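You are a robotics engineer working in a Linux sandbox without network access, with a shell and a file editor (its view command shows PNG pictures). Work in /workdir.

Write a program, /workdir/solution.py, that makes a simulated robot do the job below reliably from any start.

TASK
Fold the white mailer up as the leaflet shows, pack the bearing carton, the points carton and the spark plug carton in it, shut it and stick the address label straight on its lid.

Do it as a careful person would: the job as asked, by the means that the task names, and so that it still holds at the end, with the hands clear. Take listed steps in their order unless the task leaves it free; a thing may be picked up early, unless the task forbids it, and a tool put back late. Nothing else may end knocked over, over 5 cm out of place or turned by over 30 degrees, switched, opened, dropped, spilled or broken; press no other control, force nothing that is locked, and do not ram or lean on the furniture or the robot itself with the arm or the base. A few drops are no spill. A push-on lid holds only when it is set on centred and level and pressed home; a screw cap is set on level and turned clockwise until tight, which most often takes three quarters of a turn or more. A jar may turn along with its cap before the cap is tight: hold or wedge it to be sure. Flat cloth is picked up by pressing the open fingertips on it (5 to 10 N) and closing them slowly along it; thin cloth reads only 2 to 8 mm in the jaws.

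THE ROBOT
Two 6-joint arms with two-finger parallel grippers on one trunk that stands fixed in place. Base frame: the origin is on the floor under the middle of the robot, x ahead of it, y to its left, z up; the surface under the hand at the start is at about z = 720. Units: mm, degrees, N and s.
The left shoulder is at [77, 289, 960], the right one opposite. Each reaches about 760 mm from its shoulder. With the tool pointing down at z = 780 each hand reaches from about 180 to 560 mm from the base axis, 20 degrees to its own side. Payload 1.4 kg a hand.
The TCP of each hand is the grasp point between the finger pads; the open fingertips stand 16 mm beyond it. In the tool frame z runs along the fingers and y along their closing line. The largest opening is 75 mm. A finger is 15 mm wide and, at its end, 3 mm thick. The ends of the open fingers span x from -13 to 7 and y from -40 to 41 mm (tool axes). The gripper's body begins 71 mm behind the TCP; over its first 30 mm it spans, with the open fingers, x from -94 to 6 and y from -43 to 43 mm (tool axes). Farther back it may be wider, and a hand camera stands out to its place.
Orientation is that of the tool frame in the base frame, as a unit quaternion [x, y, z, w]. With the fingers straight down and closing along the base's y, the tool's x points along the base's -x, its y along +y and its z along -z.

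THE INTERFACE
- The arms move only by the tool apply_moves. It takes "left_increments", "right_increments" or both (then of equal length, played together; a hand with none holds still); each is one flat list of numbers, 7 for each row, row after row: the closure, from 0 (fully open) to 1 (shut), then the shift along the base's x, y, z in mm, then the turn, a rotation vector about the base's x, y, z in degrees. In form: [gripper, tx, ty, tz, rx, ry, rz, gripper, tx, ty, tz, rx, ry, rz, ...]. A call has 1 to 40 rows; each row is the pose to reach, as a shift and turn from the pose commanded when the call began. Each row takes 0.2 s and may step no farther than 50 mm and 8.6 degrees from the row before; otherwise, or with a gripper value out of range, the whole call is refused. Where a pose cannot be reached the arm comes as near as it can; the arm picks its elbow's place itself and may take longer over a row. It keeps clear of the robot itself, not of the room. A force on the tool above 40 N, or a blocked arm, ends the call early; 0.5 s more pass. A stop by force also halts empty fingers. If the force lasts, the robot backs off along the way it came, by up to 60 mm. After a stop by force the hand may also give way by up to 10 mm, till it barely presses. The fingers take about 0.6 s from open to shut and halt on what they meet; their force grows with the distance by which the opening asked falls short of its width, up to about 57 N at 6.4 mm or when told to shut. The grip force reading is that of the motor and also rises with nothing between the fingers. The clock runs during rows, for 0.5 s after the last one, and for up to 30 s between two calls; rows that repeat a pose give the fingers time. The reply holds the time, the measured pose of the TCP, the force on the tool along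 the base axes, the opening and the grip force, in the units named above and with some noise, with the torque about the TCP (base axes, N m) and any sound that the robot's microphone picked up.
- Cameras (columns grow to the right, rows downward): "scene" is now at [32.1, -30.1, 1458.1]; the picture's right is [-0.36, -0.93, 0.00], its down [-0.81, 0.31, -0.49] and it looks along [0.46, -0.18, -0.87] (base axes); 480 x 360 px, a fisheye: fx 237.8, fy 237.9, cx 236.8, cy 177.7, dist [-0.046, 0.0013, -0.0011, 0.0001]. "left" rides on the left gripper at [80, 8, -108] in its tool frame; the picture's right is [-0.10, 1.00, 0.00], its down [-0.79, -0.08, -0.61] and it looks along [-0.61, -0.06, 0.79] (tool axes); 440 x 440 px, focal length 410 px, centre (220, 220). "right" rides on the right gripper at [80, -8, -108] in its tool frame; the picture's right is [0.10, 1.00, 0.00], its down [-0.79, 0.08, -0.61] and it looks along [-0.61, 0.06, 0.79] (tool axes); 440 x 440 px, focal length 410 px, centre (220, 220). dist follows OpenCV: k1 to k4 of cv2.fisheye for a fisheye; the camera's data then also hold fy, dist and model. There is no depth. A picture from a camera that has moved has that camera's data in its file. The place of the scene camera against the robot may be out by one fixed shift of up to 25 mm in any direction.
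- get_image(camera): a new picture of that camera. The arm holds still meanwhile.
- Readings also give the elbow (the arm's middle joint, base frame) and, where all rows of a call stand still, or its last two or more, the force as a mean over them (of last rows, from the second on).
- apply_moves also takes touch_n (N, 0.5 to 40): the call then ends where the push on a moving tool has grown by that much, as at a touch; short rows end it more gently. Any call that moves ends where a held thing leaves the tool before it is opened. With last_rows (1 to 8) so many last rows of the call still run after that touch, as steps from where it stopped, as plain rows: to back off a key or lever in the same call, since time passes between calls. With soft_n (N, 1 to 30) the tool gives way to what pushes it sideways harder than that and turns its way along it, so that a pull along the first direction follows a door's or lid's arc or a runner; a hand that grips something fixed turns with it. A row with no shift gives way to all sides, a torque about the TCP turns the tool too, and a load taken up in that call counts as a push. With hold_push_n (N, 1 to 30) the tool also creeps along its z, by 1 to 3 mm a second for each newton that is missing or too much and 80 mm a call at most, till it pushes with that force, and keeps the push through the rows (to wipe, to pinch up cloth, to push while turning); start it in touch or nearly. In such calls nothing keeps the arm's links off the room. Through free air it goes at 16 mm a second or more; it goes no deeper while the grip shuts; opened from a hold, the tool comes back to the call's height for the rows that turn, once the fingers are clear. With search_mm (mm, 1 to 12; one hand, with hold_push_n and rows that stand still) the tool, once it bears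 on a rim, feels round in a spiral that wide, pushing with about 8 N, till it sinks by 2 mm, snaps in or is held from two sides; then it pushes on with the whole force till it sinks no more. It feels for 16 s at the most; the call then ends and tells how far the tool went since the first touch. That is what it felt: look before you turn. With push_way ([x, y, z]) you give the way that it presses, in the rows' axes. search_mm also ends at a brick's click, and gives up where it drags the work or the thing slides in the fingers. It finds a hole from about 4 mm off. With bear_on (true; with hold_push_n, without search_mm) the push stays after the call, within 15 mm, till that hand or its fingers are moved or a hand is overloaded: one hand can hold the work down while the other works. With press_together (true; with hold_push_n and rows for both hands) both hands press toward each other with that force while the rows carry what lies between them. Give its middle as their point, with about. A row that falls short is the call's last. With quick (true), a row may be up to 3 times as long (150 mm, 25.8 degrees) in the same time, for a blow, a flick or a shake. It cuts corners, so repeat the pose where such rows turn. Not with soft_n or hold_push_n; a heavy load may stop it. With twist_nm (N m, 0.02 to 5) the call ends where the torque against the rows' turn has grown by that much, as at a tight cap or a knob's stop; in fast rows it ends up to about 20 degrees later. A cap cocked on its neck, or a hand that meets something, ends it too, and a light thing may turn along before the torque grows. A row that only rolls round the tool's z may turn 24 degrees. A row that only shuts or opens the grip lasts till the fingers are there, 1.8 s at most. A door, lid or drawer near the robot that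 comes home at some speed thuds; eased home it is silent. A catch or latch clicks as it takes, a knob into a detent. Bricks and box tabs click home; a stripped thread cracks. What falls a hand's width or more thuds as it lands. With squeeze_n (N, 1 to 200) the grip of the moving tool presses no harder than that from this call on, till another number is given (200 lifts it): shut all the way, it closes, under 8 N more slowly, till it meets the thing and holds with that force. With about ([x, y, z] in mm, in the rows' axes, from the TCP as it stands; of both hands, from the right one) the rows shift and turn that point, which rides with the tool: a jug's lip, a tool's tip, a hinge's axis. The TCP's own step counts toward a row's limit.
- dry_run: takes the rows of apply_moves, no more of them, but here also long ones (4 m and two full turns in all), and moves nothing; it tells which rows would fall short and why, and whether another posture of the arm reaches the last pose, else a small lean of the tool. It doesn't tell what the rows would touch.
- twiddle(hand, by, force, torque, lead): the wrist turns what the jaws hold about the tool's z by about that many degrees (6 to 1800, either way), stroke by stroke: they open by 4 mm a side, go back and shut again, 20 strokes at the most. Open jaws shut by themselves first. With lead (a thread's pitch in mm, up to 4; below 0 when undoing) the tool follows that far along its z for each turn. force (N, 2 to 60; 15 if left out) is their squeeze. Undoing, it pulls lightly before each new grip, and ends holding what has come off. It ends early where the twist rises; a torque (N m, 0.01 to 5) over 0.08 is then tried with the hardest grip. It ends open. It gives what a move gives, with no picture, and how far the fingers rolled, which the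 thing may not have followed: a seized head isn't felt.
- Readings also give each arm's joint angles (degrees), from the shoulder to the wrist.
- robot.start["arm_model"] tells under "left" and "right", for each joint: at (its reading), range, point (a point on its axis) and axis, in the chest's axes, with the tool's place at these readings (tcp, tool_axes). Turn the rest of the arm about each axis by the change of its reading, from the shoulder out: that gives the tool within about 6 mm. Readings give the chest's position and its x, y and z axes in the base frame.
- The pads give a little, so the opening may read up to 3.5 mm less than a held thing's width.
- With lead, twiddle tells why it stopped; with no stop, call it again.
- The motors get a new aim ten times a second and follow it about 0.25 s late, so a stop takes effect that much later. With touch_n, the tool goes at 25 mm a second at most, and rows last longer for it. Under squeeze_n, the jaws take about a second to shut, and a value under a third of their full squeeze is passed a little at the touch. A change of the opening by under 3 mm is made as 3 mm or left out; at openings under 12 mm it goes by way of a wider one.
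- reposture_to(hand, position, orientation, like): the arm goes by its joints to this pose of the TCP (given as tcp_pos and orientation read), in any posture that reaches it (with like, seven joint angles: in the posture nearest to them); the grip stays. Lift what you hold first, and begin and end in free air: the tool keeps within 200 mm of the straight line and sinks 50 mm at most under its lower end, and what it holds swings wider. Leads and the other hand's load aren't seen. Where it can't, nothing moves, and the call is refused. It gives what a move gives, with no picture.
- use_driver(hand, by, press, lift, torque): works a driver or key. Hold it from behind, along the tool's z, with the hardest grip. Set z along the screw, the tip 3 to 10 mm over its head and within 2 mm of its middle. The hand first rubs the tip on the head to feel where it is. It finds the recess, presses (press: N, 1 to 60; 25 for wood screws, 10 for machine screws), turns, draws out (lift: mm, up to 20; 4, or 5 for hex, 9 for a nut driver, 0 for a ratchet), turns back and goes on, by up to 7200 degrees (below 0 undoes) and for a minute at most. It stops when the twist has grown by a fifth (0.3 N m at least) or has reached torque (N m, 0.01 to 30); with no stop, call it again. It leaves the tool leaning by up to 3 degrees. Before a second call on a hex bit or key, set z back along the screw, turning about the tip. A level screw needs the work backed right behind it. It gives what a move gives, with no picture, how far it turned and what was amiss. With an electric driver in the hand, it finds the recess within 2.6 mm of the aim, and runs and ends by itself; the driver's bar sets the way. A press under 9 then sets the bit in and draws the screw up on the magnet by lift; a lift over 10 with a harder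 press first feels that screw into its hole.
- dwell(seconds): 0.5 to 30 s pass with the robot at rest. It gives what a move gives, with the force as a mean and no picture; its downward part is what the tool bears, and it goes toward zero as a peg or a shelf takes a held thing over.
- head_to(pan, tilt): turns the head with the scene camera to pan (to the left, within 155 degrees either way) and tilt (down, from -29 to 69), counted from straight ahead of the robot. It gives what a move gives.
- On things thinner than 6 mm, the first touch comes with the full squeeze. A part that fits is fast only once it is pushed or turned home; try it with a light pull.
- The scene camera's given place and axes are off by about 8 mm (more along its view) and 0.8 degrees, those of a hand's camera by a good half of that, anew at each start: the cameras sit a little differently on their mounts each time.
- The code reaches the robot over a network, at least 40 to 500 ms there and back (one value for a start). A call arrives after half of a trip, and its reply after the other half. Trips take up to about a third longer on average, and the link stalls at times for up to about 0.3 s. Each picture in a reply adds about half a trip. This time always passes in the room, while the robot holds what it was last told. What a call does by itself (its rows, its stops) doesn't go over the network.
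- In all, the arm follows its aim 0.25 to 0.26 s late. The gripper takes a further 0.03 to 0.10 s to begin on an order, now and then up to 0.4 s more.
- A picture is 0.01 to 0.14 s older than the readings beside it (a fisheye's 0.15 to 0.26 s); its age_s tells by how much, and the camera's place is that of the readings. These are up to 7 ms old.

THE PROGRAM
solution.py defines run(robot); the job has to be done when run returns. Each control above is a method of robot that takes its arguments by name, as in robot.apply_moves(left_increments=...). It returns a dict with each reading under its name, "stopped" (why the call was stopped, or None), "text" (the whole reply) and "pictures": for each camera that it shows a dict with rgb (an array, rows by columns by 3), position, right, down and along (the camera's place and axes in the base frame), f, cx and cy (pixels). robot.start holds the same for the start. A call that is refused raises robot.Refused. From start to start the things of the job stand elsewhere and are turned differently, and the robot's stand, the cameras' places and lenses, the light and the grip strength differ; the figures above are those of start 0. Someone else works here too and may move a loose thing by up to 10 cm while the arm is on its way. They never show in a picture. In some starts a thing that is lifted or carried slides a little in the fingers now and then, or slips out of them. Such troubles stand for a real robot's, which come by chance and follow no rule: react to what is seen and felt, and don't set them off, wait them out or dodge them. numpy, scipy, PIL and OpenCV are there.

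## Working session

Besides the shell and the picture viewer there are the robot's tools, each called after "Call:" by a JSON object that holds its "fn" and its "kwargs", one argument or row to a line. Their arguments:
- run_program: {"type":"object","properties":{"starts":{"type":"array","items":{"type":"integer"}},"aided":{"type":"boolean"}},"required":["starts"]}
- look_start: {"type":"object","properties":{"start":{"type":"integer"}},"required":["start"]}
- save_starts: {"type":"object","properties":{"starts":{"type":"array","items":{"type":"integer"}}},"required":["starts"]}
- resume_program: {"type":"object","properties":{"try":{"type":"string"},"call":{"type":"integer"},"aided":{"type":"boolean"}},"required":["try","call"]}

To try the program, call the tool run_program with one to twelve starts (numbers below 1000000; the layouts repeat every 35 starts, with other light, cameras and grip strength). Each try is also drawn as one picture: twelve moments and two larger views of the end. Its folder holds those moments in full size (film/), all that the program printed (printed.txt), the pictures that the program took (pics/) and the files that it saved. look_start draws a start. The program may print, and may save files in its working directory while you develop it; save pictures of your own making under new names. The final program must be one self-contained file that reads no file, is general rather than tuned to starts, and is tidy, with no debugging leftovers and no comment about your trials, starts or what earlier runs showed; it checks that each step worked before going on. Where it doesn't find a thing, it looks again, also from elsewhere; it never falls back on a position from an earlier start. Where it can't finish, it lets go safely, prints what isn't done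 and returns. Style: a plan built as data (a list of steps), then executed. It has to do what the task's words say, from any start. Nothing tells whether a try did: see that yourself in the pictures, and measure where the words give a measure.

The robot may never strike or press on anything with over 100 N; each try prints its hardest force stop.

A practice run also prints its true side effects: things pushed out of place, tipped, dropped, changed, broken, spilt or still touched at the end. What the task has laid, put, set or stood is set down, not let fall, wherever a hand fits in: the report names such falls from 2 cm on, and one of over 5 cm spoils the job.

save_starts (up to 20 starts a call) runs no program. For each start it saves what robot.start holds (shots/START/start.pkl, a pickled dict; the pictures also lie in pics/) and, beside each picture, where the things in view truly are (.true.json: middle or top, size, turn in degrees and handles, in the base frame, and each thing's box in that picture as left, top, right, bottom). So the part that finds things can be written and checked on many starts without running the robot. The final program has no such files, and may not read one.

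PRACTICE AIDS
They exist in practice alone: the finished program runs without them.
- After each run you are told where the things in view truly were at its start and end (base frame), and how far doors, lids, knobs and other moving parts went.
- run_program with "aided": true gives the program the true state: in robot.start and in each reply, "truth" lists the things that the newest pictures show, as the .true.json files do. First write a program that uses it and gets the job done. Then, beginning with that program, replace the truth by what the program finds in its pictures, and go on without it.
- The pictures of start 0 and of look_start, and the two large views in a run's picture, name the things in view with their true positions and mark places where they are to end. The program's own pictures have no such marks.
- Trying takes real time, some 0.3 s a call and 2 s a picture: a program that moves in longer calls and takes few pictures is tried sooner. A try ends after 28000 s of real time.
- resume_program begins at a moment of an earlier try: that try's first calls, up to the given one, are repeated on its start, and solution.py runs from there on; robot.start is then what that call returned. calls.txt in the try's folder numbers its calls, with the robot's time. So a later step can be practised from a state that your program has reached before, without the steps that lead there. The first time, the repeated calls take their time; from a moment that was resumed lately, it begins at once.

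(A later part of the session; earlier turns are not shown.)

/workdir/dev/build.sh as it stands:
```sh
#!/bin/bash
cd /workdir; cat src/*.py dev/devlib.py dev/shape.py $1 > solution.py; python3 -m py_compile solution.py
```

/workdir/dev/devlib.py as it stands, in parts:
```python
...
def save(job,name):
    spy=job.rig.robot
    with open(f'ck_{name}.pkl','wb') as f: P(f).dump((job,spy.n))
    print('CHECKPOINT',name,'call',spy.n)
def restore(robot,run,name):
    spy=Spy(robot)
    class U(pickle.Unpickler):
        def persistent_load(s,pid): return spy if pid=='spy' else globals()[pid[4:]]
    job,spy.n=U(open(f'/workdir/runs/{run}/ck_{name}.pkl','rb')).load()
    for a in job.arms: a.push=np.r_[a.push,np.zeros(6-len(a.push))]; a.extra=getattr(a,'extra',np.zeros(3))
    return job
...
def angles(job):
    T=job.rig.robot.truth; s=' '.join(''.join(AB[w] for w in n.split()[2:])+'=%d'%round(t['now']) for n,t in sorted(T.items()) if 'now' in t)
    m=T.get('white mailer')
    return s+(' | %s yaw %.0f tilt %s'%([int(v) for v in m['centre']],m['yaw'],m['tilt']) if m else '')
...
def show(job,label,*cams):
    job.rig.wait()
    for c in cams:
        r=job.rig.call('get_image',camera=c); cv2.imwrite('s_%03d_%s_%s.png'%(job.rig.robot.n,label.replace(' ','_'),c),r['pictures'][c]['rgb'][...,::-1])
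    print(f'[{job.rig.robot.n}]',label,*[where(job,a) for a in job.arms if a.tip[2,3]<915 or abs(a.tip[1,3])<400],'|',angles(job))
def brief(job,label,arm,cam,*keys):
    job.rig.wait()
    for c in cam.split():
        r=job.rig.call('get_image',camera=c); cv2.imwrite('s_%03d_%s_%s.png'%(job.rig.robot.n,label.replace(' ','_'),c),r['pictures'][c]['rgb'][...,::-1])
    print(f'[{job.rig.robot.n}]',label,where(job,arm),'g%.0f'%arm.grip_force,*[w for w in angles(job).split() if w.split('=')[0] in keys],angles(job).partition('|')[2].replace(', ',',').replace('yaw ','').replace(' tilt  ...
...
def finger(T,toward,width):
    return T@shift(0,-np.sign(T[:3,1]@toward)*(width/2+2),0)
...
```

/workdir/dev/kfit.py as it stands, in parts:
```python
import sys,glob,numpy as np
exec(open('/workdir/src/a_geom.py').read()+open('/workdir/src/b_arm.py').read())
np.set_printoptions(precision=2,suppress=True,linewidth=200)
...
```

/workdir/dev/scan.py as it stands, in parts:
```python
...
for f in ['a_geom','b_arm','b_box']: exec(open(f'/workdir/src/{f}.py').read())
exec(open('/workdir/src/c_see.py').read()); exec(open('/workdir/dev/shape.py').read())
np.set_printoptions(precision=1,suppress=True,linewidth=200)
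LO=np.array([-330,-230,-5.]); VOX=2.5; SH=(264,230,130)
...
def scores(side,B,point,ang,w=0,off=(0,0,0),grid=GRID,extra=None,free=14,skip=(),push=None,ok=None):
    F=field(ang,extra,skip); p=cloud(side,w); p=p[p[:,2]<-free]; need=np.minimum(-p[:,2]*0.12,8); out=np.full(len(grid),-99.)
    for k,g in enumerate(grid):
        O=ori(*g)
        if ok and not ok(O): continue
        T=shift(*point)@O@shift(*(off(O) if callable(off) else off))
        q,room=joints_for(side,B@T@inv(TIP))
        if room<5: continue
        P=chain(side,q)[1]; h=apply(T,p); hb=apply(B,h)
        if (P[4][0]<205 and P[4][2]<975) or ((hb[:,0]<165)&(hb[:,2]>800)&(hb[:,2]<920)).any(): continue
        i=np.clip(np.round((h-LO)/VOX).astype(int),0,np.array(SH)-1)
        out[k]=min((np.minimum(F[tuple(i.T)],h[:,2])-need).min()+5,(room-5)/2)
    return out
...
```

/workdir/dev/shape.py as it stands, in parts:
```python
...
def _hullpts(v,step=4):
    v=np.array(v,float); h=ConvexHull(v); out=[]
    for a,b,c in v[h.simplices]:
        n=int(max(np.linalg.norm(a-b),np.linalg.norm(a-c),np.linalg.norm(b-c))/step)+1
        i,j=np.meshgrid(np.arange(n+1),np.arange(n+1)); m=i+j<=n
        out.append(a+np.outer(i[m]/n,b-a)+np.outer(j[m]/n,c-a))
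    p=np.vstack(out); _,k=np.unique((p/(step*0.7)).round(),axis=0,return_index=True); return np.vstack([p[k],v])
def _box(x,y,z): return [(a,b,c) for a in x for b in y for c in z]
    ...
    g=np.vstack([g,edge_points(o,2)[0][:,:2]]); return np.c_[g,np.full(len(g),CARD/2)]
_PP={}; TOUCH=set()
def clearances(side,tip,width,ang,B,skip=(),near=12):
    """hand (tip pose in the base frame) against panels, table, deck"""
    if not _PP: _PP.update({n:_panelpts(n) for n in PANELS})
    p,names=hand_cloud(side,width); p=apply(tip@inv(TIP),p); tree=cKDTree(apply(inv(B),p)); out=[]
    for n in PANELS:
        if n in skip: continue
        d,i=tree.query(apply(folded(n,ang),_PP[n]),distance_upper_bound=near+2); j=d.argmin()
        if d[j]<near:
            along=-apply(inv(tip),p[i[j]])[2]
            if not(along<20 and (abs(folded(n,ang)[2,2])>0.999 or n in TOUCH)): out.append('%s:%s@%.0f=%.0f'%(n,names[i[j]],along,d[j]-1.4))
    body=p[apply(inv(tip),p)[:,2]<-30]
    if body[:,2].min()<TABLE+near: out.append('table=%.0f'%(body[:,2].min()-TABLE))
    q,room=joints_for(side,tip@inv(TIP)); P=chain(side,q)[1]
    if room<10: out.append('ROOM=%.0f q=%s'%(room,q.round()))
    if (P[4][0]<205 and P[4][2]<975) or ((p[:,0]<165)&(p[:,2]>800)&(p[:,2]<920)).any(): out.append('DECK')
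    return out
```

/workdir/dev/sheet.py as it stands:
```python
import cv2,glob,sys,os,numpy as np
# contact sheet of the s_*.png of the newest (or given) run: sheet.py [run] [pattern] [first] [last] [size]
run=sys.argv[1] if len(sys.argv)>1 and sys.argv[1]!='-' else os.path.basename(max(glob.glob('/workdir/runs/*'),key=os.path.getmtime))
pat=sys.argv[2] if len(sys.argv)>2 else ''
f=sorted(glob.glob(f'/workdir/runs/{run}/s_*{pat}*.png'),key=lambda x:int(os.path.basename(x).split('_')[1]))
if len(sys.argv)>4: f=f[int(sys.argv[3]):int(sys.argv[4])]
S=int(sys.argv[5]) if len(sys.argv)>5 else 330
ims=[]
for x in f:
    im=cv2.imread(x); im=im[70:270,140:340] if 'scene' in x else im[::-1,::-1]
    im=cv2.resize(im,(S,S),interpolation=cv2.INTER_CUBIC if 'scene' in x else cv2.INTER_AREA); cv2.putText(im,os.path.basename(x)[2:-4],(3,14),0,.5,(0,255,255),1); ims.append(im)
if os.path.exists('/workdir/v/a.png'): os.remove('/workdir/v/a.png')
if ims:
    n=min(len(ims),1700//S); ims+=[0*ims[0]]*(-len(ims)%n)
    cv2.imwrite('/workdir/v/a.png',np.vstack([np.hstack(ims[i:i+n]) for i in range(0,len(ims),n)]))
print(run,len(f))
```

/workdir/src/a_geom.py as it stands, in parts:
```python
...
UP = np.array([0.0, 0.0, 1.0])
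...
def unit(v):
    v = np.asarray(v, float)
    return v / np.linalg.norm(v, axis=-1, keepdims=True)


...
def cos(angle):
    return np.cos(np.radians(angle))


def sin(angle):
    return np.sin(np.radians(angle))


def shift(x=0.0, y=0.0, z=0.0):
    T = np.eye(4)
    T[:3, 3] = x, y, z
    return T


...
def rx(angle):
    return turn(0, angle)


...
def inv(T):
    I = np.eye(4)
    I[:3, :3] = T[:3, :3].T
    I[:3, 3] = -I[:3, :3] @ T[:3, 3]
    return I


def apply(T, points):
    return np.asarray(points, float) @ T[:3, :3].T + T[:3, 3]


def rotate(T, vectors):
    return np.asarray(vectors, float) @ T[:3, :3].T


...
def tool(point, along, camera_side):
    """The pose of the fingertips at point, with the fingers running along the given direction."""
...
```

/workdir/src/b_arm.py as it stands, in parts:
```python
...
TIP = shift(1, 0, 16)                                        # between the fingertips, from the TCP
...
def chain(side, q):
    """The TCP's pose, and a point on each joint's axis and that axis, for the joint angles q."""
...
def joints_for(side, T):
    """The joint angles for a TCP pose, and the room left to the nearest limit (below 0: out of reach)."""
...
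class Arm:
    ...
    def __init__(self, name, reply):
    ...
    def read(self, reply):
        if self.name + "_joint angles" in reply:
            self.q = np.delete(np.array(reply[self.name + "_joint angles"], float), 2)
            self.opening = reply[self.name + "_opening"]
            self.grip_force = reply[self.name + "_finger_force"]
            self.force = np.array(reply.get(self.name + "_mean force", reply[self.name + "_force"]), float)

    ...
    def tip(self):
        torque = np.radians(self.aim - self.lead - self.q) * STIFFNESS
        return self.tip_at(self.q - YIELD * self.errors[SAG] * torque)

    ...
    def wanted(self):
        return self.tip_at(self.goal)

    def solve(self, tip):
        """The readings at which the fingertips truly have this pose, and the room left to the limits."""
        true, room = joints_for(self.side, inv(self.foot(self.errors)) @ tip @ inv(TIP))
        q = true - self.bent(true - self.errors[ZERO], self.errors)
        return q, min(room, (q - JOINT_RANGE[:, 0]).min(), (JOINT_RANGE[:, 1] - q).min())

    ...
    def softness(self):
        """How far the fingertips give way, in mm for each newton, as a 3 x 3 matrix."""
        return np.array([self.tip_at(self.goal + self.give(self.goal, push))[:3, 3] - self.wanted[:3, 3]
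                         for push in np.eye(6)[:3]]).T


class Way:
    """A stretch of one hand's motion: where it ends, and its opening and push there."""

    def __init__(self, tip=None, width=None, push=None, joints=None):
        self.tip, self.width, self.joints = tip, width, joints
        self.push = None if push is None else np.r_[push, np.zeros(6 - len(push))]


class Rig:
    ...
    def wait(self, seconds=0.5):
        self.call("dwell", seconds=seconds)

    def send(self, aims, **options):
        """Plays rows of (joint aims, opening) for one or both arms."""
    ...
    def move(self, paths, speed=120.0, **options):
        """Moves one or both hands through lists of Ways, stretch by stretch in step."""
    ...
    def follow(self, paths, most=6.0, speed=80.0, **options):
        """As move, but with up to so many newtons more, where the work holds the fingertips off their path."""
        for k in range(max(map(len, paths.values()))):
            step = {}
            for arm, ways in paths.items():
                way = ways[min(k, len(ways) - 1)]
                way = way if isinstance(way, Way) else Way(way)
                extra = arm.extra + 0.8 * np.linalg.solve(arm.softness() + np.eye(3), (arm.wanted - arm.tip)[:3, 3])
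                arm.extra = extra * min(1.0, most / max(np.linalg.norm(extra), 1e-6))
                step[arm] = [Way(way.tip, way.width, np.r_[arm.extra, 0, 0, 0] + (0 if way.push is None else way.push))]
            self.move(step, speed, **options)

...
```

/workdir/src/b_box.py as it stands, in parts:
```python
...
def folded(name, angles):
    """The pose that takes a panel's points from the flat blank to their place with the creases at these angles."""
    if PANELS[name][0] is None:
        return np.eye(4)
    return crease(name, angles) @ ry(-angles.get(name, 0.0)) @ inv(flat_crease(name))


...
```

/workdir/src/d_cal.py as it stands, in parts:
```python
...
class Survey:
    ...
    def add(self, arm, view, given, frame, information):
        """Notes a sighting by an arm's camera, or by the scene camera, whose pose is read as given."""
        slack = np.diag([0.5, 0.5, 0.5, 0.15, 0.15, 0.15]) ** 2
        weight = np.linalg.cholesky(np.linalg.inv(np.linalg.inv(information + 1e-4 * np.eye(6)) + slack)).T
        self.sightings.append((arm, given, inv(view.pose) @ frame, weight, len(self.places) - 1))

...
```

View /workdir/v/a.png

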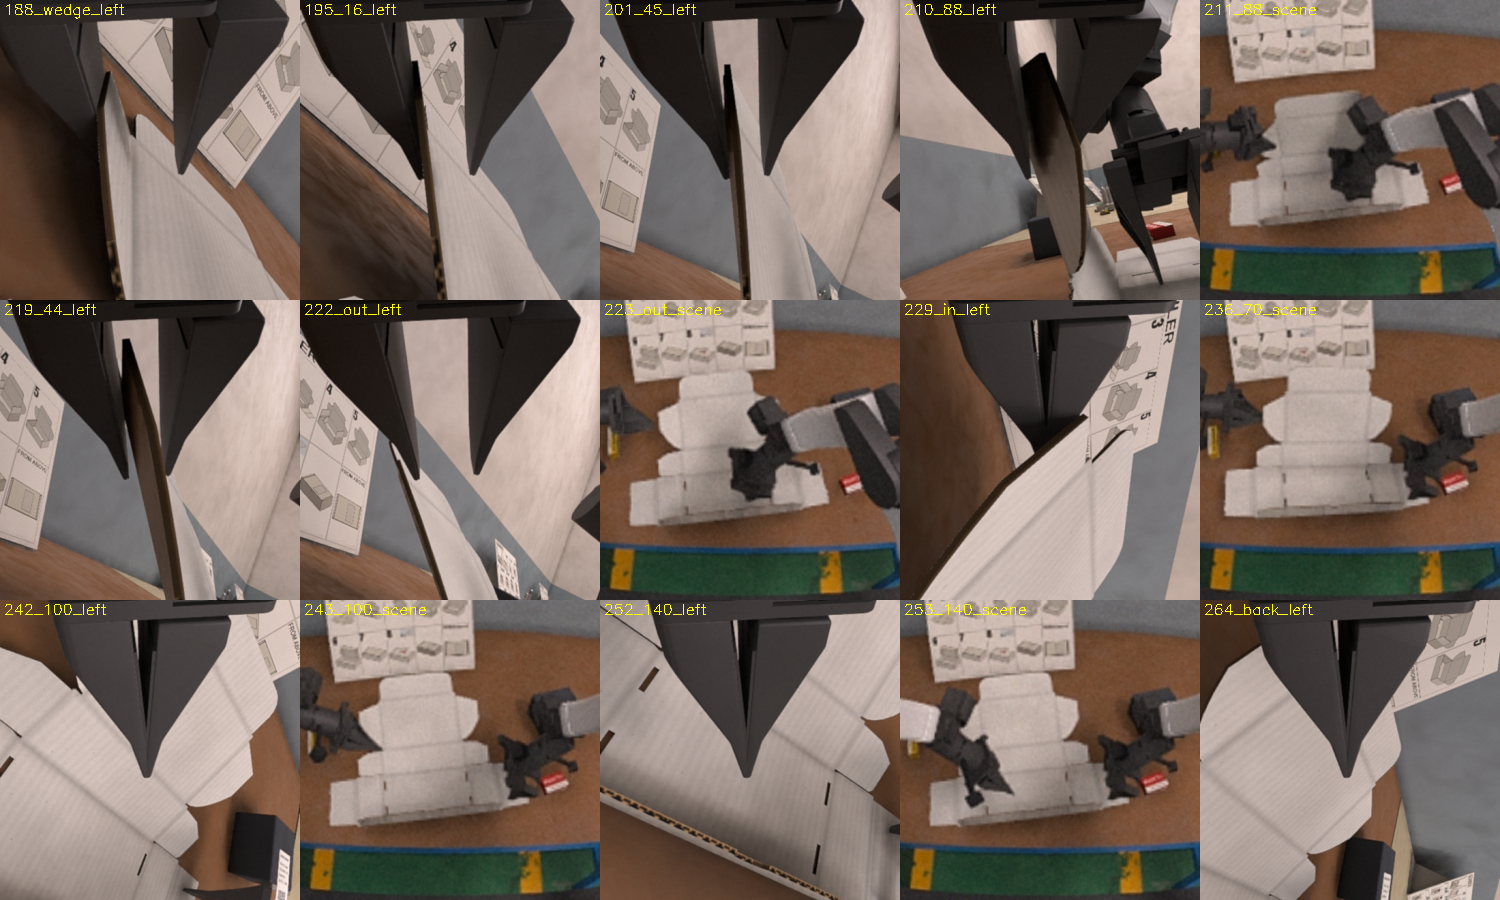

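```bash
cd /workdir; python3 - <<'E'
s=open('src/b_arm.py').read()
s=s.replace('''    def __init__(self, tip=None, width=None, push=None, joints=None):
        self.tip, self.width, self.joints = tip, width, joints
''','''    def __init__(self, tip=None, width=None, push=None, joints=None, loose=(0, 0, 0)):
        self.tip, self.width, self.joints = tip, width, joints
        self.firm = np.eye(3) - np.outer(loose, loose)      # follow lets the push alone rule along loose
''',1)
s=s.replace('''                extra = arm.extra + 0.8 * np.linalg.solve(arm.softness() + np.eye(3), (arm.wanted - arm.tip)[:3, 3])
''','''                extra = way.firm @ (arm.extra + 0.8 * np.linalg.solve(
                    way.firm @ arm.softness() @ way.firm + np.eye(3), (arm.wanted - arm.tip)[:3, 3]))
''',1)
open('src/b_arm.py','w').write(s)
E
cat > dev/x.py <<'E'
def run(robot):
    job=restore(robot,'036_start18','under')
    rig,L,R=job.rig,job.left,job.right
    B=rig.frame=job.frame; K=('bW','lid','Llidwing','fW')
    TOUCH.add('left wing'); TOUCH.add('lid')
    hold=lambda z:B@tool((5,0,z),(-sin(40),0,-cos(40)),(1,0,0))
    rig.move({R:[Way(push=(0,0,0)),shift(0,0,15)@R.wanted,Way(hold(15),width=48)]}); rig.move({R:[hold(5),Way(push=(0,0,-19))]},40); rig.wait()
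    def A(a): return {'front':83,'back':a,'left wing':np.interp(a,(0,45,80),(28,22,12)),'lid':np.interp(a,(0,15),(0,11))}
    def S(a,x,y,z,el,sk,w):
        Lid=folded('lid',A(a)); al=rotate(Lid,(cos(sk)*cos(el),sin(sk),-cos(sk)*sin(el))); n=rotate(Lid,(sin(el),0,cos(el)))
        side=np.cross(n,al); side*=-np.sign(side@Lid[:3,1])
        return Way(B@finger(tool(apply(Lid,(x,y,z)),al,side),-n,w-3),width=w)
    def P(a):
        I=lambda *v:np.interp(a,(4,15,40,80),v)
        return S(a,I(-92,-90,-90,-90),I(198,196,190,182),I(-6,-4,-3,-3),I(38,32,22,10),I(20,15,0,-32),I(28,22,16,16))
    F=lambda a:rotate(B@folded('back',{'back':a}),(0,0,2.8))
    def arc(a0,a1,step=8):
        job.assume=lambda s:A(a0+s*(a1-a0))
        rig.follow({L:[Way(P(a).tip,P(a).width,F(a)*(a1>a0)) for a in np.linspace(a0,a1,int(abs(a1-a0)/step)+2)[1:]]},most=5 if a1>a0 else 2); job.assume=A(a1)
    job.assume=None
    rig.follow({L:[S(0,x,y,z,el,20,30) for x,y,z,el in ((-122,188,2.5,46),(-114,190,3,42),(-106,193,4,40),(-99,196,5,38),(-94,198,6,38))]},speed=40)
    arc(0,4); arc(4,16,4); arc(16,60); brief(job,'60',L,'scene',*K); arc(60,82,6); brief(job,'82',L,'left scene',*K)
    save(job,'82')
    def Q(a,f=1):
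        down=np.interp(a,(82,110,140),(10,7,5)); fwd=np.interp(a,(82,110,140),(3.6,1.5,0))
        return Way(S(a,-90,182,-1,10,-32,3).tip,0,rotate(B,(0,-fwd,-down))*f,loose=UP)
    rig.move({L:[Way(Q(82).tip,6)]},40); rig.send({L:[(L.aim,0)]},squeeze_n=30); L.extra*=0
    rig.move({L:[Q(82)]},40); brief(job,'pinch',L,'left',*K)
    rig.move({R:[Way(push=(0,0,0)),Way(hold(25),width=20),B@shift(150,-10,90)@inv(B)@hold(25)]}); brief(job,'alone',L,'scene',*K)
    for a0,a1 in ((82,105),(105,138)):
        job.assume=lambda s:A(a0+s*(a1-a0))
        rig.follow({L:[Q(a) for a in np.linspace(a0,a1,5)[1:]]},most=2); brief(job,'%d'%a1,L,'left scene',*K)
    rig.wait(10); print(angles(job))
    job.assume=lambda s:A(138-s*55)
    rig.move({L:[Q(a,f) for a,f in ((125,.6),(110,.4),(95,.3),(83,.2))]},60); brief(job,'back',L,'left',*K)
    job.assume=A(83)
    rig.move({L:[Way(push=(0,0,0))]}); rig.send({L:[(L.aim,26)]},squeeze_n=200);  rig.move({L:[L.wanted@shift(z=-75)]},60); show(job,'end','left','scene')
    save(job,'FB')
E
dev/build.sh dev/x.py; python3 dev/mock.py
```

```text
  m4 line 22: [l left wing:f1@23 -1]
  m5 line 22: [l left wing:f1@25 -1]
  m6 line 22: [l left wing:f1@26 -1]
-- 60
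  m7 line 22: [l left wing:f2@64 5]
-- 82
  m8 line 27: [l left wing:f2@64 0]
-- pinch
-- alone
  m11 line 32: [l left wing:f1@23 -1] [r right wing:f2@23 6]
-- 105
  m12 line 32: [l left wing:f2@34 -1] [r right wing:f2@-0 5] [l left wing:f1@27 -1] [r right wing:f1@-0 6] [l ROOM -34] [l AIMROOM@[  17.   66.  156. -108.   57.  -67.] -20] [l left front ear:f2@48 -1] UNREACHABLE {'left': (-31, [17.0, 63.0, 156.0, -115.0, 55.0, -67.0])}
-- 138

  m13 line 35: [l AIMROOM@[  16.   62.  157. -105.   55.  -65.] -17] [l left front ear:f2@50 1] [l left wing:f1@23 -1] [l ROOM -31] [r right wing:f2@-0 5] UNREACHABLE {'left': (0, [14.0, 42.0, 155.0, -85.0, 52.0, -64.0])}
-- back
-- end
```

```bash
cd /workdir; sed -i "s/I(20,15,0,-32)/I(20,15,0,-24)/; s/S(a,-90,182,-1,10,-32,3)/S(a,-91,184,-1,np.interp(a,(82,125),(10,-16)),-24,3)/; s/I(198,196,190,182)/I(198,196,190,184)/; s/np.interp(a,(0,45,80),(28,22,12))/np.interp(a,(0,45,80,125),(28,22,12,-16))/; s/B@shift(150,-10,90)@inv(B)@hold(25)/B@shift(120,-10,80)@inv(B)@hold(25),B@shift(230,-10,110)@inv(B)@hold(25)/" dev/x.py; dev/build.sh dev/x.py; python3 dev/mock.py | tail -9
```

```text
-- pinch
-- alone
-- 105
  m12 line 32: [l left wing:f1@24 -1]
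-- 138

  m13 line 35: [l left wing:f1@22 -1] [l left wing:f2@57 -1]
-- back
-- end
```

Call:
{"fn": "resume_program", "kwargs": {
  "try": "036_start18",
  "call": 181,
  "aided": true
}}

```text
start 18: the program ran to its end; ended at 443 s after 61 calls; force stops 0; side effects: none; picture: runs/040_start18/film.png
truly, at the start (base frame, mm): white mailer middle [434.0, 31.0, 721.0], turned -88.0 degrees; bearing carton middle [612.0, 225.0, 729.0], turned 66.0 degrees; white mailer inside top [438.0, 31.0, 723.0], turned -88.0 degrees; points carton middle [446.0, -271.0, 730.0], turned -70.0 degrees; spark plug carton middle [565.0, 334.0, 732.0], turned -166.0 degrees; address label middle [598.0, -321.0, 795.0], turned -72.0 degrees; white mailer right front ear middle [347.0, -100.0, 721.0], turned to -0.0 degrees (shut 90.0, open 0.0); white mailer front wall middle [342.0, 28.0, 721.0], turned to 0.0 degrees (shut 90.0, open 0.0); white mailer right outer wall middle [438.0, -103.0, 721.0], turned to 0.0 degrees (shut 90.0, open 0.0); white mailer right wall top middle [439.0, -137.0, 721.0], turned to 0.0 degrees (shut 90.0, open 0.0); white mailer right inner wall middle [440.0, -171.0, 721.0], turned to 0.0 degrees (shut 90.0, open 0.0); white mailer left front ear middle [339.0, 155.0, 721.0], turned to -0.0 degrees (shut 90.0, open 0.0); white mailer right back ear middle [529.0, -94.0, 721.0], turned to 0.0 degrees (shut 90.0, open 0.0); white mailer left inner wall middle [428.0, 232.0, 721.0], turned to 0.0 degrees (shut 90.0, open 0.0); white mailer back wall middle [526.0, 33.0, 721.0], turned to -0.0 degrees (shut 90.0, open 0.0); white mailer left outer wall middle [430.0, 164.0, 721.0], turned to 0.0 degrees (shut 90.0,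 open 0.0)
truly, at the end (base frame, mm): white mailer middle [403.0, 18.0, 721.0], turned -83.0 degrees; bearing carton middle [394.0, 445.0, 729.0], turned 40.0 degrees; white mailer inside top [406.0, 19.0, 723.0], turned -83.0 degrees; points carton middle [446.0, -271.0, 730.0], turned -70.0 degrees; spark plug carton middle [565.0, 334.0, 732.0], turned -166.0 degrees; address label middle [598.0, -321.0, 795.0], turned -72.0 degrees; white mailer left lid wing middle [494.0, 144.0, 828.0], turned to 2.3 degrees (shut 90.0, open 0.0); white mailer right lid wing middle [522.0, -83.0, 828.0], turned to 0.0 degrees (shut 90.0, open 0.0); white mailer left back ear middle [468.0, 154.0, 743.0], turned to -0.5 degrees (shut 90.0, open 0.0); white mailer tuck flap middle [515.0, 31.0, 914.0], turned to -1.1 degrees (shut 90.0, open 0.0); white mailer left wall top middle [383.0, 185.0, 722.0], turned to 0.1 degrees (shut 90.0, open 0.0); white mailer left inner wall middle [379.0, 218.0, 722.0], turned to 0.0 degrees (shut 90.0, open 0.0); white mailer left outer wall middle [387.0, 151.0, 722.0], turned to 0.3 degrees (shut 90.0, open 0.0); white mailer lid middle [508.0, 31.0, 827.0], turned to 36.6 degrees (shut 90.0, open 0.0); white mailer right back ear middle [498.0, -99.0, 744.0], turned to 0.0 degrees (shut 90.0, open 0.0); white mailer left front ear middle [322.0, 137.0, 750.0], turned to -1.0 degrees (shut 90.0, open 0.0)
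truly, parts that move: white mailer right front ear turns from 90 (shut) to 0 (open) degrees: -0 at the start, -1 to -0 on the way, -1 at the end; white mailer front wall turns from 90 (shut) to 0 (open) degrees: 0 at the start, 0 to 82.6 on the way, 81.9 at the end; white mailer right outer wall turns from 90 (shut) to 0 (open) degrees: 0 at the start, 0 to 0.2 on the way, 0.2 at the end; white mailer right wall top turns from 90 (shut) to 0 (open) degrees: 0 at the start, 0 to 0 on the way, -0 at the end; white mailer right inner wall turns from 90 (shut) to 0 (open) degrees: 0 at the start, 0 to 0 on the way, 0 at the end; white mailer left front ear turns from 90 (shut) to 0 (open) degrees: -0 at the start, -1 to -0 on the way, -1 at the end; white mailer right back ear turns from 90 (shut) to 0 (open) degrees: 0 at the start, 0 to 0 on the way, 0 at the end; white mailer left inner wall turns from 90 (shut) to 0 (open) degrees: 0 at the start, 0 to 0 on the way, 0 at the end
[202] 60 l [-89.4 108.8 119.7] F[-2.1  4.1 -0.6] w16 g1 bW=59 fW=83 Llidwing=22 lid=10  [433,32,721] -87
[209] 82 l [-93.2  74.1 121.7] F[-1.1  6.8 -0.8] w16 g4 bW=78 fW=83 Llidwing=30 lid=3  [432,32,721] -86
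CHECKPOINT 82 call 209
   [210] STOP stopped in row 1 (left hand): the held thing left the tool; the commanded pose is now the measured one
[215] pinch l [-89.6  56.7 123.5] F[-1.4  2.9 12.8] w2 g33 bW=71 fW=82 Llidwing=0 lid=16  [431,15,722] -76
[218] alone l [-94.3  61.3 119. ] F[-0.8  2.  11.1] w2 g34 bW=63 Llidwing=-7 lid=26  [445,10,722] -67
[225] 105 l [-87.9  17.7 116.9] F[0.8 1.5 6.3] w2 g33 bW=74 Llidwing=-7 lid=41  [408,17,725] -83 tilt 2
[232] 138 l [-85.8 -28.7  93.9] F[-1.1 -0.7  9. ] w3 g34 bW=90 fW=82 Llidwing=-13 lid=64  [395,23,721] -89
bW=90 fW=82 LbE=0 LfE=-1 LinW=0 Llidwing=-13 LoutW=1 LWtop=0 lid=65 tuck=-1 | [395, 23, 721] yaw -89 tilt 0
[236] back l [-90.5  52.2 108.8] F[ 0.4 -2.1  0.3] w2 g33 bW=52 Llidwing=7 lid=38  [395,18,722] -84
[242] end l [-158.   51.  150.] F[ 0.5 -0.2 -0.9] w26 r [164.7  71.3 224.9] F[-0.3 -0.4 -0.1] w20 | LbE=0 LfE=-1 LinW=0 Llidwing=2 LoutW=0 LWtop=0 lid=37 RbE=0 Rlidwing=0 tuck=-1 | [403, 18, 721] yaw -83 tilt 0
CHECKPOINT FB call 242
```

```bash
cd /workdir; python3 dev/sheet.py - '' 0 15 280; cat runs/040*/moves.txt | cut -c1-110 | tail -19
```

```text
040_start18 12
200 l want[-88. 109. 116.] miss[-1. -0.  4.] push[ 0.5 -2.8  1.7] w16 g1
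203 l want[-88.  98. 120.] miss[-0. -0.  2.] push[ 1.1 -2.6  0.8] w16 g1
204 l want[-88.  86. 122.] miss[ 1. -2.  2.] push[ 1.3 -2.5  0.3] w16 g1
205 l want[-88.  74. 123.] miss[1. 4. 0.] push[ 1.5 -2.2 -0.3] w16 g2
206 l want[-89.  63. 123.] miss[-5. 11. -1.] push[ 1.  -2.9 -0.2] w16 g4
211 l want[-91.  67. 123.] miss[-4. -4. -4.] push[ 1.  -2.9 -0.2] w6 g3
213 l want[-91.  67. 123.] miss[  2. -10.   1.] push[  0.   -3.6 -10. ] w2 g33
216 r want[235. -10. 135.] miss[-70.  84.  87.] push[0. 0. 0.] w20 g0
219 l want[-91.  55. 123.] miss[-2. -3. -3.] push[ 0.8 -2.4 -9.4] w2 g33
220 l want[-91.  43. 122.] miss[ 0. -2. -2.] push[ 1.3 -1.6 -8.8] w2 g34
221 l want[-91.  31. 119.] miss[ 2. -3. -1.] push[ 1.3 -0.9 -8.2] w2 g34
222 l want[-91.  19. 116.] miss[ 3. -0.  2.] push[ 1.1 -0.3 -7.5] w2 g33
226 l want[-91.   3. 108.] miss[3. 3. 5.] push[ 0.5  0.3 -6.8] w2 g33
227 l want[-92. -12.  99.] miss[ 5.  4. 10.] push[-0.2  0.3 -6.2] w2 g33
228 l want[-92. -25.  87.] miss[ 6.  5. 15.] push[-1.2  0.2 -5.7] w2 g34
229 l want[-92. -36.  74.] miss[ 6.  7. 19.] push[-2.  -0.1 -5.1] w3 g34
234 l want[-91.  65. 123.] miss[  0. -12. -14.] push[-0.  -0.7 -2. ] w2 g33
237 l want[-91.  65. 123.] miss[ -0.  -7. -11.] push[0. 0. 0.] w2 g33
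239 l want[-158.   52.  153.] miss[-0.  1. -4.] push[0. 0. 0.] w26 g0
```

View /workdir/v/a.png

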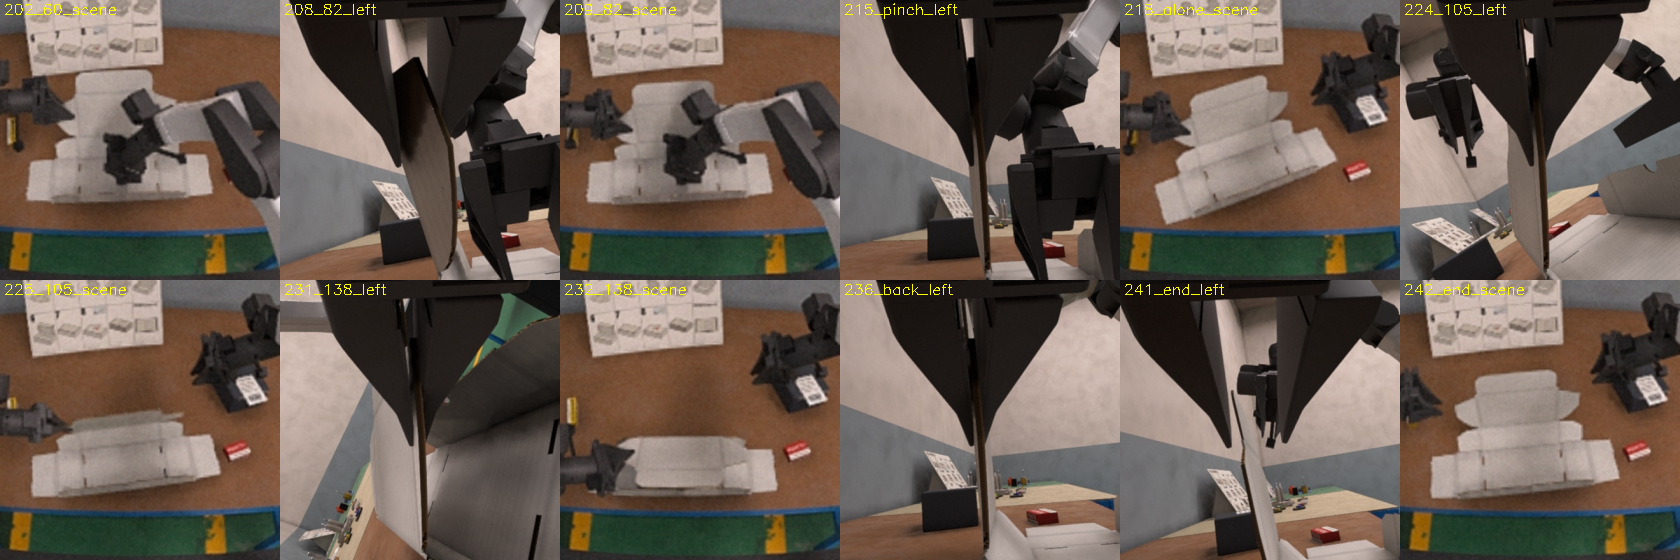

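```bash
cd /workdir; ls runs/040*/film; python3 - <<'E'
import cv2,glob,numpy as np
f=sorted(glob.glob('/workdir/runs/040*/film/*'))
ims=[cv2.imread(x) for x in f]; print([i.shape for i in ims][:3])
a=cv2.imread(glob.glob('/workdir/runs/040*/s_208*')[0])[::-1,::-1]
cv2.imwrite('v/a.png',cv2.resize(a,None,fx=1.6,fy=1.6))
E
tail -65 runs/040*/calls.txt | awk 'NR%6==0' | cut -c1-60
```

```text
00_351s.png
01_369s.png
02_381s.png
03_381s.png
04_388s.png
05_403s.png
06_409s.png
07_417s.png
08_441s.png
09_441s.png
10_443s.png
11_443s.png
[(400, 640, 3), (400, 640, 3), (400, 640, 3)]
183 357.9 s apply_moves
189 365.0 s apply_moves
195 372.6 s apply_moves
201 381.0 s dwell
207 387.5 s dwell
213 394.7 s apply_moves
219 404.4 s apply_moves
225 409.5 s get_image
231 417.1 s get_image
237 437.6 s apply_moves
```

View /workdir/v/a.png

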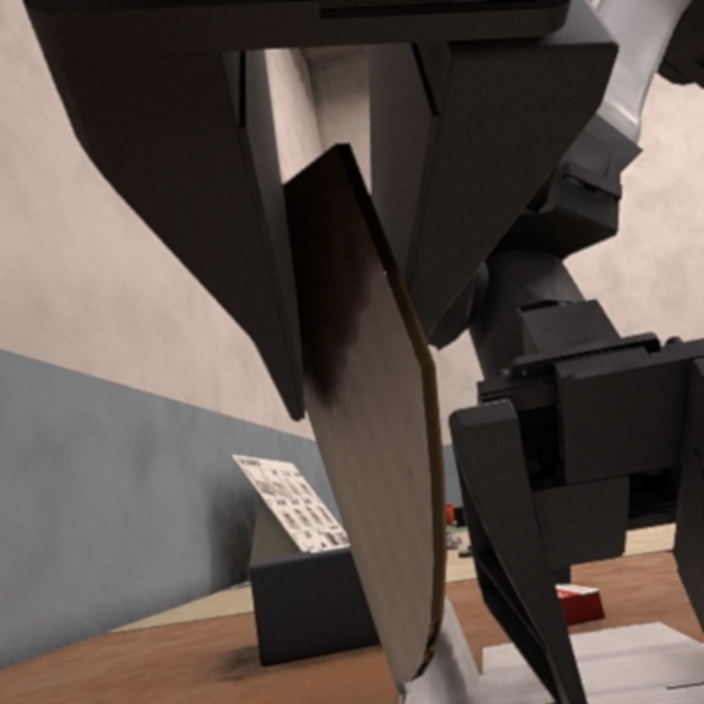

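```bash
cd /workdir; python3 - <<'E'
import cv2,glob,numpy as np
f=sorted(glob.glob('/workdir/runs/040*/film/*'))
ims=[cv2.imread(f[i]) for i in (2,4)]
cv2.imwrite('v/a.png',cv2.resize(np.hstack(ims),None,fx=1.3,fy=1.3,interpolation=cv2.INTER_CUBIC))
E
```

```text
(no output)
```

View /workdir/v/a.png

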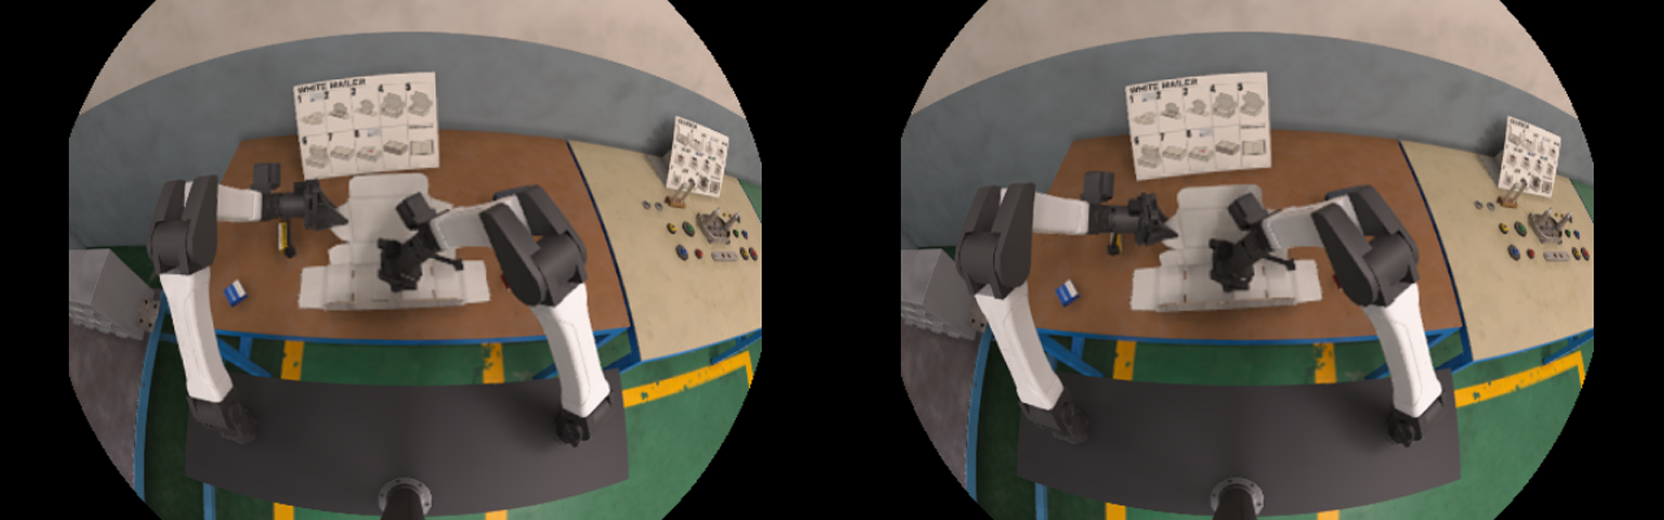

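```bash
cd /workdir; python3 - <<'E'
s=open('dev/shape.py').read()
s=s.replace('''_PP={}; TOUCH=set()''','''_PP={}; TOUCH=set()
_BLOCK=_hullpts(_box((-32,32),(-30,30),(25,95)),9); _LINK=_hullpts(_box((-100,-20),(-34,34),(-30,45)),10)
def wrist_cloud(side,q):
    """the wrist's motor block and the end of the forearm, in the base frame"""
    _,P,A=chain(side,q); z=A[4]*side; x=unit(P[4]-P[3]); T=shift(*P[4]); T[:3,:3]=np.c_[x,np.cross(z,x),z]
    u=unit(P[2]-P[3]); ring=np.array([30*(cos(a)*A[3]+sin(a)*np.cross(A[3],u)) for a in range(0,360,30)])
    return np.vstack([apply(T,_BLOCK),apply(T,_LINK),(P[3]+np.arange(0,200,12)[:,None,None]*u+ring).reshape(-1,3)])''')
s=s.replace('''p=apply(tip@inv(TIP),p); tree=''','''p=apply(tip@inv(TIP),p); wc=wrist_cloud(side,joints_for(side,tip@inv(TIP))[0]); p=np.vstack([p,wc]); names=np.r_[names,['wrist']*len(wc)]; tree=''')
open('dev/shape.py','w').write(s)
s=open('dev/scan.py').read()
s=s.replace('''        i=np.clip(np.round((h-LO)''','''        wc=apply(inv(B),wrist_cloud(side,q)[::3]); h=np.vstack([h,wc]); need=np.r_[need[:len(p)],np.full(len(wc),10)]
        i=np.clip(np.round((h-LO)''')
open('dev/scan.py','w').write(s)
E
cat > dev/x.py <<'E'
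def run(robot):
    job=restore(robot,'036_start18','under')
    rig,L,R=job.rig,job.left,job.right
    B=rig.frame=job.frame; K=('bW','lid','Llidwing','fW')
    TOUCH.add('left wing'); TOUCH.add('lid')
    hold=lambda z,y=-12:B@tool((-5,y,z),(0,sin(43),-cos(43)),(0,-1,0))
    job.assume={'front':83}
    rig.move({R:[Way(push=(0,0,0)),shift(0,0,80)@R.wanted,Way(hold(80,15),width=75),hold(12,10)]}); rig.move({R:[hold(8),hold(5),Way(push=(0,0,-20))]},40); brief(job,'hold',R,'scene',*K)
    def A(a): return {'front':70,'back':a,'left wing':np.interp(a,(0,45,90,125),(28,22,10,-16)),'lid':np.interp(a,(0,15,45,60),(0,11,11,7))}
    def S(a,x,y,z,el,sk,w):
        Lid=folded('lid',A(a)); al=rotate(Lid,(cos(sk)*cos(el),sin(sk),-cos(sk)*sin(el))); n=rotate(Lid,(sin(el),0,cos(el)))
        side=np.cross(n,al); side*=-np.sign(side@Lid[:3,1])
        return Way(B@finger(tool(apply(Lid,(x,y,z)),al,side),-n,w-3),width=w)
    def P(a):
        I=lambda *v:np.interp(a,(4,15,35,56),v)
        return S(a,I(-92,-90,-90,-90),I(198,196,190,184),I(-6,-4,-3,-2),I(38,32,24,22),I(20,15,0,-22),I(28,22,16,14))
    F=lambda a:rotate(B@folded('back',{'back':a}),(0,0,2.8))
    def arc(a0,a1,step=8):
        job.assume=lambda s:A(a0+s*(a1-a0))
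        rig.follow({L:[Way(P(a).tip,P(a).width,F(a)*(a1>a0)) for a in np.linspace(a0,a1,int(abs(a1-a0)/step)+2)[1:]]},most=5 if a1>a0 else 2); job.assume=A(a1)
    job.assume=None
    rig.follow({L:[S(0,x,y,z,el,20,30) for x,y,z,el in ((-122,188,2.5,46),(-114,190,3,42),(-106,193,4,40),(-99,196,5,38),(-94,198,6,38))]},speed=40)
    arc(0,4); arc(4,16,4); arc(16,56); brief(job,'56',L,'scene',*K)
    save(job,'56')
    def Q(a,f=1):
        radial=rotate(B@rx(a+4),(0,1,0)); R_=np.interp(a,(56,75,95,115,140),(0,2,11,8,4.5))
        return Way(S(a,-90,184,-1,A(a)['left wing'],-22,3).tip,0,(F(a+4)*1.15-R_*radial)*f,loose=radial)
    rig.move({L:[Way(Q(56).tip,8)]},40); rig.send({L:[(L.aim,0)]},squeeze_n=30); L.extra*=0; brief(job,'pinch',L,'left',*K)
    for a0,a1 in ((56,80),(80,100),(100,120),(120,138)):
        job.assume=lambda s:A(a0+s*(a1-a0))
        rig.follow({L:[Q(a) for a in np.linspace(a0,a1,4)[1:]]},most=2); brief(job,'%d'%a1,L,'scene',*K)
        if a1==100:
            save(job,'100'); job.assume=A(100)
            rig.move({R:[Way(push=(0,0,0)),hold(15,-10),hold(70,-50),B@shift(180,-20,60)@inv(B)@hold(70,-50)]}); brief(job,'alone',L,'scene',*K)
    rig.wait(10); print(angles(job))
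    job.assume=lambda s:A(138-s*55)
    rig.move({L:[Q(a,f) for a,f in ((125,.6),(110,.3),(95,.1),(83,.1))]},60); brief(job,'back',L,'left',*K)
    job.assume=A(83)
    rig.move({L:[Way(push=(0,0,0))]}); rig.send({L:[(L.aim,26)]},squeeze_n=200);  rig.move({L:[L.wanted@shift(z=-75)]},60); show(job,'end','left','scene')
    save(job,'FB')
E
dev/build.sh dev/x.py; python3 dev/mock.py
```

```text
  m2 line 8: [r front:plate@78 -1] [r LOAD@161mm -13]
-- hold
  m3 line 22: [r LOAD@161mm -13]
  m4 line 23: [r LOAD@161mm -13] [l left wing:f1@23 -1]
  m5 line 23: [l left wing:f1@25 -1] [r LOAD@161mm -13]
  m6 line 23: [r LOAD@161mm -13] [l left wing:f1@20 -1]
-- 56
  m7 line 28: [l left wing:f1@59 -1] [r LOAD@161mm -13]
-- pinch
  m8 line 31: [r LOAD@161mm -13] [l left wing:f1@27 -1] [l left wing:f2@34 -1]
-- 80
  m9 line 31: [r LOAD@161mm -13] [l left wing:f1@27 -1]
-- 100
  m10 line 34: [l left wing:f1@52 -1] [r LOAD@146mm -12]
-- alone
-- 120
  m12 line 31: [l left wing:f1@23 -1] [l ROOM 10]
-- 138

  m13 line 37: [l left wing:f1@22 -1] [l ROOM 10]
-- back
  m14 line 39: [l left wing:f1@34 -1]
-- end
```

```bash
cd /workdir; sed -i "s/Way(push=(0,0,-20))/Way(push=rotate(B,(0,5.5,-19)))/" dev/x.py; dev/build.sh dev/x.py; python3 dev/mock.py | head -4
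```

```text
  m2 line 8: [r front:plate@78 -1]
-- hold
  m4 line 23: [l left wing:f1@23 -1]
  m5 line 23: [l left wing:f1@25 -1]
```

Call:
{"fn": "resume_program", "kwargs": {
  "try": "036_start18",
  "call": 181,
  "aided": true
}}

```text
start 18: the program crashed; ended at 404 s after 36 calls; force stops 0; side effects: pk mailer is still touched; pk mailer left dust is still touched; picture: runs/041_start18/film.png
truly, at the start (base frame, mm): white mailer middle [434.0, 31.0, 721.0], turned -88.0 degrees; bearing carton middle [612.0, 225.0, 729.0], turned 66.0 degrees; white mailer inside top [438.0, 31.0, 723.0], turned -88.0 degrees; points carton middle [446.0, -271.0, 730.0], turned -70.0 degrees; spark plug carton middle [565.0, 334.0, 732.0], turned -166.0 degrees; address label middle [598.0, -321.0, 795.0], turned -72.0 degrees; white mailer right front ear middle [347.0, -100.0, 721.0], turned to -0.0 degrees (shut 90.0, open 0.0); white mailer front wall middle [342.0, 28.0, 721.0], turned to 0.0 degrees (shut 90.0, open 0.0); white mailer right outer wall middle [438.0, -103.0, 721.0], turned to 0.0 degrees (shut 90.0, open 0.0); white mailer right wall top middle [439.0, -137.0, 721.0], turned to 0.0 degrees (shut 90.0, open 0.0); white mailer right inner wall middle [440.0, -171.0, 721.0], turned to 0.0 degrees (shut 90.0, open 0.0); white mailer left front ear middle [339.0, 155.0, 721.0], turned to -0.0 degrees (shut 90.0, open 0.0); white mailer right back ear middle [529.0, -94.0, 721.0], turned to 0.0 degrees (shut 90.0, open 0.0); white mailer left inner wall middle [428.0, 232.0, 721.0], turned to 0.0 degrees (shut 90.0, open 0.0); white mailer back wall middle [526.0, 33.0, 721.0], turned to -0.0 degrees (shut 90.0, open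 0.0); white mailer left outer wall middle [430.0, 164.0, 721.0], turned to 0.0 degrees (shut 90.0, open 0.0)
truly, at the end (base frame, mm): white mailer middle [430.0, 32.0, 721.0], turned -87.0 degrees; bearing carton middle [394.0, 445.0, 729.0], turned 40.0 degrees; points carton middle [446.0, -271.0, 730.0], turned -70.0 degrees; address label middle [598.0, -321.0, 795.0], turned -72.0 degrees; white mailer left lid wing middle [458.0, 148.0, 840.0], turned to 3.8 degrees (shut 90.0, open 0.0); white mailer front wall middle [365.0, 29.0, 752.0], turned to 82.6 degrees (shut 90.0, open 0.0); white mailer back wall middle [487.0, 35.0, 752.0], turned to 98.5 degrees (shut 90.0, open 0.0); white mailer left back ear middle [481.0, 162.0, 750.0], turned to 0.0 degrees (shut 90.0, open 0.0); white mailer lid middle [465.0, 34.0, 839.0], turned to 8.6 degrees (shut 90.0, open 0.0); white mailer left outer wall middle [424.0, 166.0, 721.0], turned to 0.0 degrees (shut 90.0, open 0.0); white mailer left front ear middle [359.0, 156.0, 750.0], turned to -1.0 degrees (shut 90.0, open 0.0); white mailer tuck flap middle [440.0, 32.0, 922.0], turned to 0.1 degrees (shut 90.0, open 0.0); white mailer left wall top middle [422.0, 200.0, 722.0], turned to 0.0 degrees (shut 90.0, open 0.0); white mailer right front ear middle [371.0, -99.0, 750.0], turned to -1.0 degrees (shut 90.0, open 0.0); white mailer right back ear middle [494.0, -93.0, 750.0], turned to 0.0 degrees (shut 90.0, open 0.0); white mailer left inner wall middle [421.0, 233.0, 722.0], turned to -0.0 degrees (shut 90.0, open 0.0)
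truly, parts that move: white mailer right front ear turns from 90 (shut) to 0 (open) degrees: -0 at the start, -1 to -0 on the way, -1 at the end; white mailer front wall turns from 90 (shut) to 0 (open) degrees: 0 at the start, 0 to 82.6 on the way, 82.6 at the end; white mailer right outer wall turns from 90 (shut) to 0 (open) degrees: 0 at the start, 0 to 0 on the way, 0 at the end; white mailer right wall top turns from 90 (shut) to 0 (open) degrees: 0 at the start, 0 to 0 on the way, -0 at the end; white mailer right inner wall turns from 90 (shut) to 0 (open) degrees: 0 at the start, 0 to 0 on the way, 0 at the end; white mailer left front ear turns from 90 (shut) to 0 (open) degrees: -0 at the start, -1 to -0 on the way, -1 at the end; white mailer right back ear turns from 90 (shut) to 0 (open) degrees: 0 at the start, 0 to 0 on the way, 0 at the end; white mailer left inner wall turns from 90 (shut) to 0 (open) degrees: 0 at the start, 0 to 0 on the way, -0 at the end
[185] hold r [-5.9 -5.6  4.7] F[-1.  -2.4 18.7] w73 g0 bW=0 fW=83 Llidwing=14 lid=0  [430,32,721] -87
[203] 56 l [-86.4 117.9 110.7] F[-1.8  2.8 -0.9] w16 g2 bW=53 fW=83 Llidwing=22 lid=10  [430,32,721] -87
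CHECKPOINT 56 call 203
[207] pinch l [-87.3 120.4 109.5] F[-0.9  1.6  0.8] w3 g28 bW=58 fW=83 Llidwing=18 lid=5  [430,32,721] -87
[212] 80 l [-85.4  73.  127.9] F[0.2 3.8 5.6] w3 g28 bW=79 fW=83 Llidwing=13 lid=7  [430,32,721] -87
[217] 100 l [-86.3  27.4 128.4] F[ 1.2 -1.1 12.7] w3 g29 bW=98 fW=83 Llidwing=4 lid=9  [430,32,721] -87
Traceback (most recent call last):
  File "solution.py", line 937, in run
    save(job,'100'); job.assume=A(100)
    ~~~~^^^^^^^^^^^
  File "solution.py", line 772, in save
    with open(f'ck_{name}.pkl','wb') as f: P(f).dump((job,spy.n))
                                           ~~~~~~~~~^^^^^^^^^^^^^
AttributeError: Can't get local object 'run.<locals>.<lambda>'
```

```bash
cd /workdir; sed -i "s/^    spy=job.rig.robot$/    spy=job.rig.robot; job.assume=None/" dev/devlib.py; python3 - <<'E'
s=open('dev/x.py').read().split('\n')
open('dev/back1.py','w').write('\n'.join(s))
out=[]
for l in s:
    if l.startswith("    rig.move({R:[Way(push=(0,0,0)),shift(0,0,80)") or l.startswith("    rig.follow({L:[S(0") or l.startswith("    arc(0,4)") or "save(job,'56')" in l: continue
    out.append(l.replace("'036_start18','under'","'041_start18','56'"))
open('dev/x.py','w').write('\n'.join(out))
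E
dev/build.sh dev/x.py; python3 dev/mock.py | tail -1
```

```text
-- end
```

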